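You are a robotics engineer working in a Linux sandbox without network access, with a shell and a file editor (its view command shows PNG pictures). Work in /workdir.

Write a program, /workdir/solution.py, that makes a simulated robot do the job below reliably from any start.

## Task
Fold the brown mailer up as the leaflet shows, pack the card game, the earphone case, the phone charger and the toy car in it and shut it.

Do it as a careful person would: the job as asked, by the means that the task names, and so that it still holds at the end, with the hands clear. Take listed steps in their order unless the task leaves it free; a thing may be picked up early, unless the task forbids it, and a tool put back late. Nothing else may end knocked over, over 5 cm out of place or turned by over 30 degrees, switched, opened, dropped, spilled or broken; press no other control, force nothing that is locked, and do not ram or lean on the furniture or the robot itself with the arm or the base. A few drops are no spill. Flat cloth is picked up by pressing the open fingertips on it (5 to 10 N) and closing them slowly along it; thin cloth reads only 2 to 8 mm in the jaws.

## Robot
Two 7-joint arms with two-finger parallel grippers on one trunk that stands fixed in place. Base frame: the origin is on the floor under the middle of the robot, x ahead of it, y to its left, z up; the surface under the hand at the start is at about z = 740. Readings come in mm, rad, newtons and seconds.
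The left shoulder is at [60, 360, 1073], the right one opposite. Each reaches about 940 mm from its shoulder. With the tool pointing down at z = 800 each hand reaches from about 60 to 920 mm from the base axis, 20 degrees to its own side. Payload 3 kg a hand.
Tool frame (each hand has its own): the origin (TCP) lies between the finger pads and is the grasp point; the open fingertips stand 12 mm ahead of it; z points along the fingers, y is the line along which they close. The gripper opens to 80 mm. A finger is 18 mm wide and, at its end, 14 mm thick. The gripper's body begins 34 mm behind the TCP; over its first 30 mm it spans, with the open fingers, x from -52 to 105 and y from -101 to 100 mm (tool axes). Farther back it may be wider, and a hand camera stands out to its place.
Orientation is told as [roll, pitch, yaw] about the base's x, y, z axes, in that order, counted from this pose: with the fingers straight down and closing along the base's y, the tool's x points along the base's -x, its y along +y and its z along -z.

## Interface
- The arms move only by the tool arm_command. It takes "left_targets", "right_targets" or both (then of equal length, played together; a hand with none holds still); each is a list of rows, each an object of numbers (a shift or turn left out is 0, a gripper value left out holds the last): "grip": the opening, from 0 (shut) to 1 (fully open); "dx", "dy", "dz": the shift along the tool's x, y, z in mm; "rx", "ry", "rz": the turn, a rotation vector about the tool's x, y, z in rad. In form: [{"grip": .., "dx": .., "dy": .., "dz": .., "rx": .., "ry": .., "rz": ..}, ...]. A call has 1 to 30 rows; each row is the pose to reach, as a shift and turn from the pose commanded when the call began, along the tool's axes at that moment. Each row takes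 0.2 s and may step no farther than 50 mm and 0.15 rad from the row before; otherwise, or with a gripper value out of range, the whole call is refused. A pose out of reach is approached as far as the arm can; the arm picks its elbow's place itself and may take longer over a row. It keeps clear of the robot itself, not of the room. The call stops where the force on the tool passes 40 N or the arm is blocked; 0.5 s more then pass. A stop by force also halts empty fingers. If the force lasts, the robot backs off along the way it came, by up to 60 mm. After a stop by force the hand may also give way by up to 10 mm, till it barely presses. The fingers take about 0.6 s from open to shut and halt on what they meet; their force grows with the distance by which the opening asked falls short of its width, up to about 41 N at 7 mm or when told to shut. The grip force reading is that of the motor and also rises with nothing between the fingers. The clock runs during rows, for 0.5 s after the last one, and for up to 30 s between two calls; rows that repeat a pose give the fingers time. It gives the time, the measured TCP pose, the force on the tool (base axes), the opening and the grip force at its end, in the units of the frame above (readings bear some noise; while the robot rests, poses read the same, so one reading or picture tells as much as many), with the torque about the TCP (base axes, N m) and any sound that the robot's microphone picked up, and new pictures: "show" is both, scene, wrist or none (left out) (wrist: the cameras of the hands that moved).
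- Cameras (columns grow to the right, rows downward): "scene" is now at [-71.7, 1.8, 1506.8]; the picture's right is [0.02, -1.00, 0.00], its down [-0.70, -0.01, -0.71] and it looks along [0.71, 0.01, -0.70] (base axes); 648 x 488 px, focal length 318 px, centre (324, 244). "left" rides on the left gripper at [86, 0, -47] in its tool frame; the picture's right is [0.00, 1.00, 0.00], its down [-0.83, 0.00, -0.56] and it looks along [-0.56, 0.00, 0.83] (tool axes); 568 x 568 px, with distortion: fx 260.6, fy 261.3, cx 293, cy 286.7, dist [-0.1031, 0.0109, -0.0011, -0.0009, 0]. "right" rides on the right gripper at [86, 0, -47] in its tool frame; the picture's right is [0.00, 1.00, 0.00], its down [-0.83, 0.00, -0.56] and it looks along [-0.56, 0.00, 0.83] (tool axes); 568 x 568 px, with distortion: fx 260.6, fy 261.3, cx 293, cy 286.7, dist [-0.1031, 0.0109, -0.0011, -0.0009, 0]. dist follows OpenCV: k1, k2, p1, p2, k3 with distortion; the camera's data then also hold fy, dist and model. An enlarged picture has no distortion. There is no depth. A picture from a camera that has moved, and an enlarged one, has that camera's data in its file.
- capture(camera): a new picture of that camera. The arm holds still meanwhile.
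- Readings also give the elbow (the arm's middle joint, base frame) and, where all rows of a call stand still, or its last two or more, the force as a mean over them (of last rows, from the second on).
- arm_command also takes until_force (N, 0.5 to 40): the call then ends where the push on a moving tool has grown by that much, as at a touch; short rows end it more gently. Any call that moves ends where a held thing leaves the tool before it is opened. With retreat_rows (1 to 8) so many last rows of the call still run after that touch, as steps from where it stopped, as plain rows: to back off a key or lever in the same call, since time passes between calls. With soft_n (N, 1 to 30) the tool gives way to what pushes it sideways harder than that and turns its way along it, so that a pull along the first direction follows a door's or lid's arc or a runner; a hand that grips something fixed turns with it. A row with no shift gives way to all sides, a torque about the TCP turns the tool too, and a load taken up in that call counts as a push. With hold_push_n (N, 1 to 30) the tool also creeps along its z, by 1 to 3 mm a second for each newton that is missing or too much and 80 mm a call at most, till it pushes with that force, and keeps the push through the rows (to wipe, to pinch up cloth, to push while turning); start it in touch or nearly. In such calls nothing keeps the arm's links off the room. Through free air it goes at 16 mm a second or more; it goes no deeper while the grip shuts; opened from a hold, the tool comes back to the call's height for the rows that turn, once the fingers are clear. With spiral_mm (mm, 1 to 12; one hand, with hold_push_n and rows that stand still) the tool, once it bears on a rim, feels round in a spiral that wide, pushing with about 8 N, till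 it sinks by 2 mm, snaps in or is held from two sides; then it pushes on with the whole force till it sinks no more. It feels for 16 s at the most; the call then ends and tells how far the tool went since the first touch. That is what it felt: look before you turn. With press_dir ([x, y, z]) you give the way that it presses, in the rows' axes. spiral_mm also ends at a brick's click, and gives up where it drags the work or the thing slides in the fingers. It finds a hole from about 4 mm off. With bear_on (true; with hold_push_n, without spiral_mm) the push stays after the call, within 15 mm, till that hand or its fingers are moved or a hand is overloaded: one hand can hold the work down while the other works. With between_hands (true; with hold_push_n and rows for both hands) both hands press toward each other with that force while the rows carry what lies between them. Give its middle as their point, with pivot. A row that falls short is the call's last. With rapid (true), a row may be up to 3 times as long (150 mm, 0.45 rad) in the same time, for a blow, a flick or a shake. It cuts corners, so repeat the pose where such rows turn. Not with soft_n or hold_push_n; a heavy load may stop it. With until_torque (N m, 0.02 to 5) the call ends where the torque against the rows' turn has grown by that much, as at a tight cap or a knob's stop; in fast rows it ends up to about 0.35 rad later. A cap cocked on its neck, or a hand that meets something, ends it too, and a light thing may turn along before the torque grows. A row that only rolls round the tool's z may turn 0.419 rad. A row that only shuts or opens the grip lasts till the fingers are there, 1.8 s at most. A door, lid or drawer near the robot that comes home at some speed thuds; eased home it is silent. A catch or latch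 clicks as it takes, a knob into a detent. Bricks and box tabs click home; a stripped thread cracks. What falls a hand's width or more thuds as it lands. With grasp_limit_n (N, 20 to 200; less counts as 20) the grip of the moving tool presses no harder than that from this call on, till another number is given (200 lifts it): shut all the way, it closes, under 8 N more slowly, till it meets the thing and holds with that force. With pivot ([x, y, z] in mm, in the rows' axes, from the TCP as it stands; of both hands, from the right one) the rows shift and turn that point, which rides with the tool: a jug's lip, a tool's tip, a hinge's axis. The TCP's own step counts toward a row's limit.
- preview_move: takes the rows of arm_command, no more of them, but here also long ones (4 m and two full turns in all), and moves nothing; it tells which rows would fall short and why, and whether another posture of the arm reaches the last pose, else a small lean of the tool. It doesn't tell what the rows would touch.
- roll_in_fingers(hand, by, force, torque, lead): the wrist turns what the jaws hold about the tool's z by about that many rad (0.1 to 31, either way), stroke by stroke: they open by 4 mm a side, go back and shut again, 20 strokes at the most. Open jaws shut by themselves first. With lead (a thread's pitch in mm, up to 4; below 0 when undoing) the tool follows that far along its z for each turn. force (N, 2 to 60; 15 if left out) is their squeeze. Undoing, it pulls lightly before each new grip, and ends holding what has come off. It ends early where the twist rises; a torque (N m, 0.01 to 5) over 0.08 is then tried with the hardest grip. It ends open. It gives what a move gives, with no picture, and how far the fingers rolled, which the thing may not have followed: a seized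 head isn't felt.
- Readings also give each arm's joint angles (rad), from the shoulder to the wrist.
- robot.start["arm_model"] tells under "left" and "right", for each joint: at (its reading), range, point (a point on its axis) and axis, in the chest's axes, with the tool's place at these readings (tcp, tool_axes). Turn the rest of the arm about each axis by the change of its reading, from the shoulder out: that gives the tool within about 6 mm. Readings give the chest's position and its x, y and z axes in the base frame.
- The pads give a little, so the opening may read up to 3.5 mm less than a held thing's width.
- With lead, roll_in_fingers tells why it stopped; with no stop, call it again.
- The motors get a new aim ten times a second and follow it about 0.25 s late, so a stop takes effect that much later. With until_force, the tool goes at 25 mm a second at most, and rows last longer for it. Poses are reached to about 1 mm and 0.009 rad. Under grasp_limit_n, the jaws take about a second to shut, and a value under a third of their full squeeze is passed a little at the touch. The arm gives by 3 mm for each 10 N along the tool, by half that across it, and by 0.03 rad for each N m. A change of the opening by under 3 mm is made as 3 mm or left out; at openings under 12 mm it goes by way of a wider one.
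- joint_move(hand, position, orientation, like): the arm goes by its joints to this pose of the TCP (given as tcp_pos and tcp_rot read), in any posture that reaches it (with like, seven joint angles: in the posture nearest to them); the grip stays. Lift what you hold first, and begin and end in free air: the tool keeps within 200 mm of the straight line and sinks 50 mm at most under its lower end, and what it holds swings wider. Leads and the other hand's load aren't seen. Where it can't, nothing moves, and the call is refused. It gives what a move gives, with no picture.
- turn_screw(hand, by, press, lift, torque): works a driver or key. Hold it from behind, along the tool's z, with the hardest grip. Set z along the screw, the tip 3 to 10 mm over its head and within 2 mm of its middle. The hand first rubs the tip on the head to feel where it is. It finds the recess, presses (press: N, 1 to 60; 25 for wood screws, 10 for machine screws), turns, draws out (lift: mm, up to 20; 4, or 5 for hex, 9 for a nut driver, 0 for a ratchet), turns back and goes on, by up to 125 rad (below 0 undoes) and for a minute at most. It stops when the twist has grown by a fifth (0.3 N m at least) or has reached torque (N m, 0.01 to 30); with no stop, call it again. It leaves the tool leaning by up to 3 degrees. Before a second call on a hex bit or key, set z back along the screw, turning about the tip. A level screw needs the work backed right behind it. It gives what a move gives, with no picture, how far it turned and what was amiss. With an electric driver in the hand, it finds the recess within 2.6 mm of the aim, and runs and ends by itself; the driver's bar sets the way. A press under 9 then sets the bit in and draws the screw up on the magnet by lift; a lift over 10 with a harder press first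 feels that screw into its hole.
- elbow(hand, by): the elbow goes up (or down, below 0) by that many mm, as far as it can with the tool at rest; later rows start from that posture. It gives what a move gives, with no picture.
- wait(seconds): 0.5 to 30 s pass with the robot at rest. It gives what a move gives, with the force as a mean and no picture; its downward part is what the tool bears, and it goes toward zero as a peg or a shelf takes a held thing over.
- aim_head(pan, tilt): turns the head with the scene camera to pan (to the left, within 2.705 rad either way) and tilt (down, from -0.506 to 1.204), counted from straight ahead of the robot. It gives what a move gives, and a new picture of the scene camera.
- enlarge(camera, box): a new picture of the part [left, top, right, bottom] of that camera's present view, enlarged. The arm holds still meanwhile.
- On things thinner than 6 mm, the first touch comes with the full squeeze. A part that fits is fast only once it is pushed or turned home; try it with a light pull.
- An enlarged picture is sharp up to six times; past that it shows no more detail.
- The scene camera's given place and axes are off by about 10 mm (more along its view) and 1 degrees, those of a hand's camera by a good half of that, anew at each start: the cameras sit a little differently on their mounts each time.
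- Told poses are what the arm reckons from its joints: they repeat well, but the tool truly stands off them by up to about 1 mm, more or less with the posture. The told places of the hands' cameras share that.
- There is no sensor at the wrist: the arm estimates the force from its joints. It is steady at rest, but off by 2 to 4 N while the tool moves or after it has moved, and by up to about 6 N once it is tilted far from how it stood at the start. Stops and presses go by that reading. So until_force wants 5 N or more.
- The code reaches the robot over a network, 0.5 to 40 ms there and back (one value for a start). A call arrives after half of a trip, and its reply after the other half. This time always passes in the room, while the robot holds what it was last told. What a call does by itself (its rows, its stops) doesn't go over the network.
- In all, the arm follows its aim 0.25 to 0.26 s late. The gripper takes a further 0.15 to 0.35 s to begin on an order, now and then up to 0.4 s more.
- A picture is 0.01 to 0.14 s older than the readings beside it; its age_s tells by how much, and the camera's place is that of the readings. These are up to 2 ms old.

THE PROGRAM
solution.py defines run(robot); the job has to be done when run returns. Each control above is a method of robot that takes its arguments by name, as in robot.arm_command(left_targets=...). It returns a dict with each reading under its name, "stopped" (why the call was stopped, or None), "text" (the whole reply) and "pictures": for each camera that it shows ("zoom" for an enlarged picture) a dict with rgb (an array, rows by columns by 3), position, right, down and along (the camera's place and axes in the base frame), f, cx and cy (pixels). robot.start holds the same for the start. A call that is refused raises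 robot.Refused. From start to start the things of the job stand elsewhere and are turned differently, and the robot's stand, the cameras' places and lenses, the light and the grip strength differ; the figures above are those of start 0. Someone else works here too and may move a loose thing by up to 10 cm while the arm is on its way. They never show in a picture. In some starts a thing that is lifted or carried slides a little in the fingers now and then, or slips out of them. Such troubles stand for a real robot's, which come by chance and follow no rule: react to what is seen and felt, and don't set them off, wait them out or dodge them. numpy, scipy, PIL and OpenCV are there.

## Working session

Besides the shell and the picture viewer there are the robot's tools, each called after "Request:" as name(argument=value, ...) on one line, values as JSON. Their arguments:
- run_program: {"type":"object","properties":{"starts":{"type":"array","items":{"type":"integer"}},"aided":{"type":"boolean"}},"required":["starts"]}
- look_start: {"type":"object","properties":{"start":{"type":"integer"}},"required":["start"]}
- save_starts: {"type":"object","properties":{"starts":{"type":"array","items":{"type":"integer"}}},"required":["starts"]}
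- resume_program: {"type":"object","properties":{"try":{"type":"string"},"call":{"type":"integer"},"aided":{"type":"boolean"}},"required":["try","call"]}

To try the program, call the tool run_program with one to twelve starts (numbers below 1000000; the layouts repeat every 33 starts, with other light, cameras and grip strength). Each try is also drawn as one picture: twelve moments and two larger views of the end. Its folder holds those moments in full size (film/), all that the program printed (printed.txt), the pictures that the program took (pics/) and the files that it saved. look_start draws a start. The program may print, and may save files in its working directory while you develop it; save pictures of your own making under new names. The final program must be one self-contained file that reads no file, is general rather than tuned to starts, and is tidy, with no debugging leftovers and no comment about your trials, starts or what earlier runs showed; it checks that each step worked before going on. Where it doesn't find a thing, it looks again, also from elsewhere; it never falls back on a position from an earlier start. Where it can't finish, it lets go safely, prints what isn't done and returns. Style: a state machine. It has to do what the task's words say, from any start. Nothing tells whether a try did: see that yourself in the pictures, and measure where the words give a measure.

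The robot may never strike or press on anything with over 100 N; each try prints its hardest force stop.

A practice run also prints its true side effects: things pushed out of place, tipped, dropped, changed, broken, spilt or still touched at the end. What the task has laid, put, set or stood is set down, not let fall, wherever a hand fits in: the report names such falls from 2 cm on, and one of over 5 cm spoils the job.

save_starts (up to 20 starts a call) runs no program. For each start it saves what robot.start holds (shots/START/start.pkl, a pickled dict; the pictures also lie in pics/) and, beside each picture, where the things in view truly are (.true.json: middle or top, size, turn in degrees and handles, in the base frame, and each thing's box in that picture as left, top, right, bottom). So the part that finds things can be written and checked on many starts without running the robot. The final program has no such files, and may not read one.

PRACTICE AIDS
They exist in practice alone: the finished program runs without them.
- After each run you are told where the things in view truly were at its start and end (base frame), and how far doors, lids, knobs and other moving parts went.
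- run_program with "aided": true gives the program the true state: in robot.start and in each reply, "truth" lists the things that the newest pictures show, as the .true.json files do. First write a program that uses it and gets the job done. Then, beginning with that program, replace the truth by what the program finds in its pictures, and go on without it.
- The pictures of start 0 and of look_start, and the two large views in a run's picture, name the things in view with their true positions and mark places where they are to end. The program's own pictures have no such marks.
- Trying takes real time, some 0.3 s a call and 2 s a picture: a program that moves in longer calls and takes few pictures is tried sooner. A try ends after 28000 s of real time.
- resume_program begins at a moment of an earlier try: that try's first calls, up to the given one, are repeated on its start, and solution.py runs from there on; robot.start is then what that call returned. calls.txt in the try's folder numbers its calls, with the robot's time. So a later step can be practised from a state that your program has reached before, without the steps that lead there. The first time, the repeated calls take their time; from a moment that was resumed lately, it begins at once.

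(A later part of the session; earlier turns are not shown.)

```bash
cd /workdir && ls && wc -l src/*
```

```text
__pycache__
c1.py
c2.py
cho.py
cho_v1.py
cho_v4.py
cho_v5.py
clr.py
exp
fithand.py
geo.py
ik.py
lay.pkl
lib.py
lib0.py
mk.py
mk.sh
mock
mock.py
mont.py
n1.py
o1.txt
o2.txt
p2.py
p3.py
p4.py
pics
plan.py
rect.py
runs
sb.py
shots
solution.py
src
st1.pkl
st2.pkl
st3.pkl
st4.pkl
start0
sur.py
t0.py
t1.py
t2.py
t3.py
t4.py
t5.py
t6.py
t7.py
top.py
v1.py
v2.py
v3.py
v4.py
v5.py
vt.py
  144 src/a_geometry.py
  213 src/b_vision.py
  149 src/c_arms.py
  376 src/d_moves.py
   87 src/e_plan.py
  361 src/f_job.py
   84 src/z_dev.py
 1414 total
```

```bash
cd /workdir && cat src/a_geometry.py src/b_vision.py
```

```text
"""Folds a flat mailer, packs four things in it and shuts it.

Lengths are in mm and angles in degrees. Most poses are given in the mailer's frame: the origin
lies on the table under the middle of its base, x points to its right, y to its lid and z up.
"""
import re
from collections import Counter, namedtuple

import cv2
import numpy as np
from scipy.spatial.transform import Rotation

TABLE_Z = 740.0
LEFT, RIGHT = -1, 1
HAND = {LEFT: "left", RIGHT: "right"}


class StepFailed(Exception):
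    """A step did not go as it should."""


# ---------------------------------------------------------------- geometry

def vec(*values):
    return np.array(values, float)


def cos_sin(angle):
    return vec(np.cos(np.radians(angle)), np.sin(np.radians(angle)))


def turn(x=0.0, y=0.0, z=0.0):
    """The matrix of a rotation vector."""
    return cv2.Rodrigues(np.radians(vec(x, y, z)))[0]


def wrap(angle):
    return (angle + 180) % 360 - 180


def onto_table(points, places):
    """Base x and y of points in a thing's frame, for one place (x, y, yaw) or for many."""
    points, places = np.asarray(points, float), np.asarray(places, float)[..., None, :]
    c, s = cos_sin(places[..., 2])
    x, y = points[:, 0], points[:, 1]
    return np.stack([places[..., 0] + c * x - s * y, places[..., 1] + s * x + c * y], -1)


def into_frame(points, place):
    """The reverse of onto_table, for one place."""
    return (np.asarray(points, float)[..., :2] - place[:2]) @ turn(z=place[2])[:2, :2]


def rectangle(x0, x1, y0, y1):
    return np.array([(x0, y0), (x1, y0), (x1, y1), (x0, y1)], float)


def along_outline(corners, spacing):
    """Points along a polygon's sides, and the side's direction at each."""
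    points, directions = [], []
    for a, b in zip(corners, np.roll(corners, -1, 0)):
        length = np.linalg.norm(b - a)
        count = max(1, int(length / spacing))
        points.append(a + np.outer((np.arange(count) + 0.5) / count, b - a))
        directions.append(np.tile((b - a) / length, (count, 1)))
    return np.vstack(points), np.vstack(directions)


# ---------------------------------------------------------------- shapes

class Panel:
    """A convex slab that may hang on another by a hinge, as it lies when all is flat."""

    def __init__(self, outline, parent=None, hinge=(0, 0), axis=(0, 0), bottom=0.0, top=3.0):
        self.outline, self.parent = np.array(outline, float), parent
        self.hinge, self.axis = vec(*hinge, (bottom + top) / 2), vec(*axis, 0)
        points, directions = along_outline(self.outline, 7)
        self.corners = np.vstack([np.insert(self.outline, 2, z, 1) for z in (bottom, top)])
        self.points = np.vstack([np.insert(points, 2, z, 1) for z in (bottom, top)])
        self.directions = np.tile(np.insert(directions, 2, 0, 1), (2, 1))


def mailer_panels():
    ear = np.array([(90, 61.5), (143, 61.5), (143, 97), (118, 111), (90, 113)])
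    wing = np.array([(82, 117), (96, 121), (110, 131), (122, 146), (131, 165), (131, 201), (82, 218)])
    inner = np.array([(158.3, -54.3), (214.5, -51), (214.5, 51), (158.3, 54.3)])
    tuck = [(-77, 224.4), (77, 224.4), (77, 257), (71, 271), (57, 277), (-57, 277), (-71, 271), (-77, 257)]
    panels = {
        "base": Panel(rectangle(-93.3, 93.3, -56.5, 56.5)),
        "front": Panel(rectangle(-90, 90, -114.5, -56.5), "base", (0, -56.5), (-1, 0)),
        "back": Panel(rectangle(-90, 90, 56.5, 114.4), "base", (0, 56.5), (1, 0)),
        "lid": Panel(rectangle(-82, 82, 114.4, 224.4), "back", (0, 114.4), (1, 0)),
        "tuck": Panel(tuck, "lid", (0, 224.4), (1, 0)),
    }
    for side, name in HAND.items():
        for part, outline, parent, hinge in (
                ("front ear", ear * (1, -1), "front", 90), ("back ear", ear, "back", 90),
                ("wall", rectangle(93.3, 151.3, -57.5, 57.5), "base", 93.3),
                ("top", rectangle(151.3, 158.3, -54.5, 54.5), f"{name} wall", 151.3),
                ("inner wall", inner, f"{name} top", 158.3), ("wing", wing, "lid", 82)):
            panels[f"{name} {part}"] = Panel(outline * (side, 1), parent, (side * hinge, 0), (0, -side))
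    return panels


def block(length, width, height, floor=0.0, bevel=0.0):
    def slab(inset, rise, parent):
        x, y = length / 2 - inset, width / 2 - inset
        corners = np.float32(np.vstack([rectangle(-x, x, bevel - y, y - bevel), rectangle(bevel - x, x - bevel, -y, y)]))
        return Panel(cv2.convexHull(corners)[:, 0], parent, bottom=floor + rise, top=floor + height - rise)

    return {"base": slab(0, bevel, None), "core": slab(bevel, 0, "base")}


MAILER = mailer_panels()
TRAY_SIZE = vec(180, 225, 16)
TRAY = block(*TRAY_SIZE)
TRAY_FLOOR = 5.0


def panel_frames(shape, state):
    """Each panel's rotation and shift into the base frame. A state holds x, y, yaw and hinge angles."""
    frames = {}
    for name, panel in shape.items():
        if panel.parent is None:
            frames[name] = turn(z=state["yaw"]), vec(state["x"], state["y"], TABLE_Z)
        else:
            axes, shift = frames[panel.parent]
            fold = turn(*panel.axis * state.get(name, 0.0))
            frames[name] = axes @ fold, shift + axes @ (panel.hinge - fold @ panel.hinge)
    return frames


def placed(shape, state, what):
    """The corners or outline points of all panels in the base frame, panel by panel."""
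    return [getattr(shape[name], what) @ axes.T + shift for name, (axes, shift) in panel_frames(shape, state).items()]


def place_of(state):
    return vec(state["x"], state["y"], state["yaw"])


def put_at(state, place):
    return dict(state, x=place[0], y=place[1], yaw=place[2])


# ---------------------------------------------------------------- vision

class Camera:
    """What is learnt about a camera: how it sits off its told place (shift, then turn), and its colour gains."""

    def __init__(self, name):
        self.name, self.mount, self.gains = name, np.zeros(6), np.ones(3, np.float32)


class View:
    """One picture of a camera. Of a hand's picture only the part above the fingers is used."""

    def __init__(self, camera, picture):
        self.camera = camera
        self.position = np.array(picture["position"], float)
        self.axes = np.array([picture[name] for name in ("right", "down", "along")], float)
        self.focal = vec(picture["f"], picture.get("fy", picture["f"]))
        self.centre = vec(picture["cx"], picture["cy"])
        self.distortion = vec(0, 0, 0, 0, 0) if picture.get("dist") is None else vec(*picture["dist"])
        self.rgb = cv2.GaussianBlur(np.asarray(picture["rgb"], np.float32), (0, 0), 0.7)
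        if camera.name != "scene":
            self.rgb = self.rgb[:int(self.centre[1] + 0.26 * self.focal[1])]

    def balance(self, area):
        """Sets the camera's gains so that the table, which fills most of the area, is grey and 100 bright."""
        colours = self.from_above(area, 15).reshape(-1, 3)
        colours = colours[colours.min(1) > 20]
        if len(colours) > 30:
            colours = colours[warmth(colours) <= np.percentile(warmth(colours), 60)]
            tint = np.median(colours / colours.mean(1, keepdims=True), 0)
            self.camera.gains *= 100 / (tint * np.median(colours.mean(1)))

    def eye(self):
        return self.position + self.camera.mount[:3] @ self.axes

    def project(self, points):
        """Where points lie in the picture, in pixels from its centre and without distortion."""
        local = (points - self.eye()) @ self.axes.T @ turn(*self.camera.mount[3:])
        return local[..., :2] / np.maximum(local[..., 2:], 10) * self.focal

    def colours(self, spots):
        """The colours at a table of such spots; black outside the picture."""
        k1, k2, p1, p2, k3 = self.distortion
        x, y = np.moveaxis(np.clip(spots / self.focal, -2, 2), -1, 0)
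        r2 = x * x + y * y
        gain = 1 + r2 * (k1 + r2 * (k2 + r2 * k3))
        bent = np.stack([x * gain + 2 * p1 * x * y + p2 * (r2 + 2 * x * x),
                         y * gain + 2 * p2 * x * y + p1 * (r2 + 2 * y * y)], -1)
        pixels = (bent * self.focal + self.centre - 0.5).astype(np.float32)
        colours = cv2.remap(self.rgb, pixels.reshape(len(pixels), -1, 2), None, cv2.INTER_LINEAR)
        return colours.reshape(*spots.shape[:-1], 3) * self.camera.gains

    def from_above(self, area, cell, height=0.0):
        """The picture as a map of a level plane. The area is x0, x1, y0, y1; rows run along y."""
        x, y = np.meshgrid(np.arange(*area[:2], cell), np.arange(*area[2:], cell))
        return self.colours(self.project(np.stack([x, y, np.full(x.shape, TABLE_Z + height)], -1)))


def warmth(colours):
    return (colours[..., 0] - colours[..., 2]) / (colours[..., 0] + colours[..., 2] + 8)


def is_brown(colours):
    red, green, blue = np.moveaxis(colours, -1, 0)
    return (warmth(colours) > 0.13) & (green > 0.55 * red) & (green < red)


def is_green(colours):
    red, green, blue = np.moveaxis(colours, -1, 0)
    return (green > 1.15 * red) & (green > 1.04 * blue)


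def is_red(colours):
    red, green, blue = np.moveaxis(colours, -1, 0)
    return (red > 1.25 * green) & (green - blue < 0.3 * (red - blue)) & (red > 50)


def blackness(colours):
    return np.clip((105 - colours.max(-1)) / 45, 0, 1) * (np.abs(warmth(colours)) < 0.15) * colours.any(-1)


def whiteness(colours):
    return np.clip((colours.min(-1) - 75) / 55, 0, 1) * (np.abs(warmth(colours)) < 0.18)


def around(point, distance):
    return point[0] - distance, point[0] + distance, point[1] - distance, point[1] + distance


def search(shape, state, view, looks_like, area, yaws, cell, height=0.0):
    """The place in an area where the shape best covers what has its colour, and a score up to 1."""
    eye, middle = view.eye(), vec(np.mean(area[:2]), np.mean(area[2:]))

    def shadows(yaw):
        corners = placed(shape, put_at(state, (*middle, yaw)), "corners")
        return [(eye + (c - eye) * (eye[2] - TABLE_Z - height) / (eye[2] - c[:, 2:]))[:, :2] - middle for c in corners]

    outlines = {yaw: shadows(yaw) for yaw in yaws}
    half = int(max(np.abs(np.vstack(o)).max() for o in outlines.values()) / cell) + 7
    wide = np.add(area, half * cell * vec(-1, 1, -1, 1))
    match = looks_like(view.from_above(wide, cell, height)).astype(np.float32)
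    best = -1.0, None
    for yaw, outline in outlines.items():
        inside = np.zeros((2 * half + 1,) * 2, np.uint8)
        for corners in outline:
            cv2.fillConvexPoly(inside, cv2.convexHull(np.int32((corners / cell + half) * 16)), 1, shift=4)
        ring = cv2.dilate(inside, np.ones((11, 11), np.uint8)) - inside
        scores = cv2.matchTemplate(match, np.float32(inside / inside.sum() - ring / ring.sum()), cv2.TM_CCORR)
        _, score, _, (column, row) = cv2.minMaxLoc(scores)
        if score > best[0]:
            best = score, vec(area[0] + column * cell, area[2] + row * cell, wrap(yaw))
    return best[1], best[0]


def silhouette(shape, state, view):
    """The shape's outline points that stand against the background: their numbers, spots and outward normals."""
    frames = panel_frames(shape, state)
    points = np.vstack(placed(shape, state, "points"))
    directions = np.vstack([panel.directions @ frames[name][0].T for name, panel in shape.items()])
    spots = view.project(points)
    normals = (view.project(points + directions) - spots)[:, ::-1] * (1, -1)
    normals /= np.linalg.norm(normals, axis=1, keepdims=True) + 1e-9
    probes = spots + np.multiply.outer(vec(0.15, 2, 4, -0.15, -2, -4), normals)
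    covered = np.zeros(probes.shape[:2], bool)
    for corners in placed(shape, state, "corners"):
        hull = cv2.convexHull(np.float32(view.project(corners)))[:, 0]
        inward = (np.roll(hull, -1, 0) - hull)[:, ::-1] * (-1, 1)
        covered |= (probes @ inward.T >= (hull * inward).sum(1)).all(-1)
    ahead, behind = ~covered[:3].any(0), ~covered[3:].any(0)
    normals[behind] *= -1
    numbers = np.flatnonzero((ahead != behind) & (view.colours(spots).sum(1) > 0))
    return numbers, spots[numbers], normals[numbers]


def find_edges(view, spots, normals, reach):
    """How far out along each normal brown gives way to grey, and whether it does so within reach."""
    steps = np.arange(-reach - 3, reach + 3.1, 0.5)
    colours = view.colours(spots[:, None] + steps[:, None] * normals[:, None])
    warm, rows = warmth(colours), np.arange(len(spots))
    inside, outside = warm[:, :-8], warm[:, 8:]
    drop = (inside - outside) * ((inside > 0.11) & (outside < 0.6 * inside) & (colours[:, 8:].min(-1) > 22))
    best = np.argmax(drop * (1 - 0.5 * (steps[4:-4] / reach) ** 2).clip(0), 1)
    window = best[:, None] + np.arange(9)
    profile = (colours[..., 0] - colours[..., 2])[rows[:, None], window]
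    slope = np.clip(-np.diff(profile), 0, None) ** 2 + 1e-9
    offsets = (slope * (steps[window[:, 1:]] - 0.25)).sum(1) / slope.sum(1)
    return offsets, drop[rows, best] > 0.07


Fit = namedtuple("Fit", "state share spread")


def fit(shape, state, views, doubt, reaches=(14, 8, 5, 3), calibrate=()):
    """Moves a brown shape until its outline lies on the edges in the views.

    Doubt tells by how much each free entry of the state may be off. The mounts of the cameras under
    calibrate are fitted too. The result has the share of the outline that was found in place, and
    how uncertain each free entry remains.
    """
    names = list(doubt)
    first = np.r_[[state.get(name, 0.0) for name in names], np.zeros(6 * len(calibrate))]
    values = np.concatenate([first[:len(names)], *(camera.mount for camera in calibrate)])
    scale = np.r_[list(doubt.values()), np.tile(vec(8, 8, 12, 1, 1, 1), len(calibrate))]

    def apply(values):
        for camera, mount in zip(calibrate, values[len(names):].reshape(-1, 6)):
            camera.mount = mount
        return dict(state, **dict(zip(names, values)))

    def misses(values):
        points = np.vstack(placed(shape, apply(values), "points"))
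        return np.concatenate([((view.project(points[numbers]) - edges) * normals).sum(1)
                               for view, numbers, edges, normals in matches])

    for reach in reaches:
        matches, expected = [], 0
        for view in views:
            numbers, spots, normals = silhouette(shape, apply(values), view)
            if len(numbers):
                offsets, found = find_edges(view, spots, normals, reach)
                matches.append((view, numbers[found], (spots + offsets[:, None] * normals)[found], normals[found]))
                expected += len(numbers)
        if not matches:
            return Fit(state, 0.0, doubt)
        miss = misses(values)
        slopes = np.array([(misses(values + 0.05 * step) - miss) / 0.05 for step in np.eye(len(values))]).T
        change = np.zeros(len(values))
        for width in reach * vec(0.8, 0.5, 0.35, 0.25, 0.25):
            weighted = slopes.T / (1 + ((miss + slopes @ change) / width) ** 2) ** 2 / (6 + reach)
            certainty = weighted @ slopes + np.diag(scale ** -2.0)
            change = -np.linalg.solve(certainty, weighted @ miss + (values - first) / scale ** 2)
        values = values + change
    share = np.sum(np.abs(misses(values)) < 1.5) / expected
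    return Fit(apply(values), share, dict(zip(names, np.sqrt(np.diag(np.linalg.inv(certainty))))))


def find_table_edge(view, beyond):
    """The table's near edge as x at y = 0 and its slope, looked for nearer than the x given."""
    area, cell = (250, beyond, -250, 550), 2
    colours = view.from_above(area, cell)
    table = (np.abs(warmth(colours)) < 0.1) & (colours.mean(-1) > 40)
    lightness = np.log(colours + 8)
    step = np.abs(lightness[:, 4:] - lightness[:, :-4]).sum(-1).clip(0, 1.2)
    grey_beyond = cv2.blur(table.astype(np.float32), (21, 1), anchor=(0, 0))
    strength = step * grey_beyond[:, 4:]
    ys, best = np.arange(area[2], area[3], cell), (0.0, None)
    for slope in np.arange(-0.12, 0.12, 0.003):
        shear = np.array([[1, slope, slope * ys[0] / cell], [0, 1, 0]])
        line = cv2.warpAffine(strength, shear, strength.shape[::-1], flags=cv2.INTER_LINEAR | cv2.WARP_INVERSE_MAP).mean(0)
        best = max(best, (line.max(), (area[0] + (line.argmax() + 2) * cell, slope)), key=lambda pair: pair[0])
    return best[1] if best[0] > 0.15 else None
```

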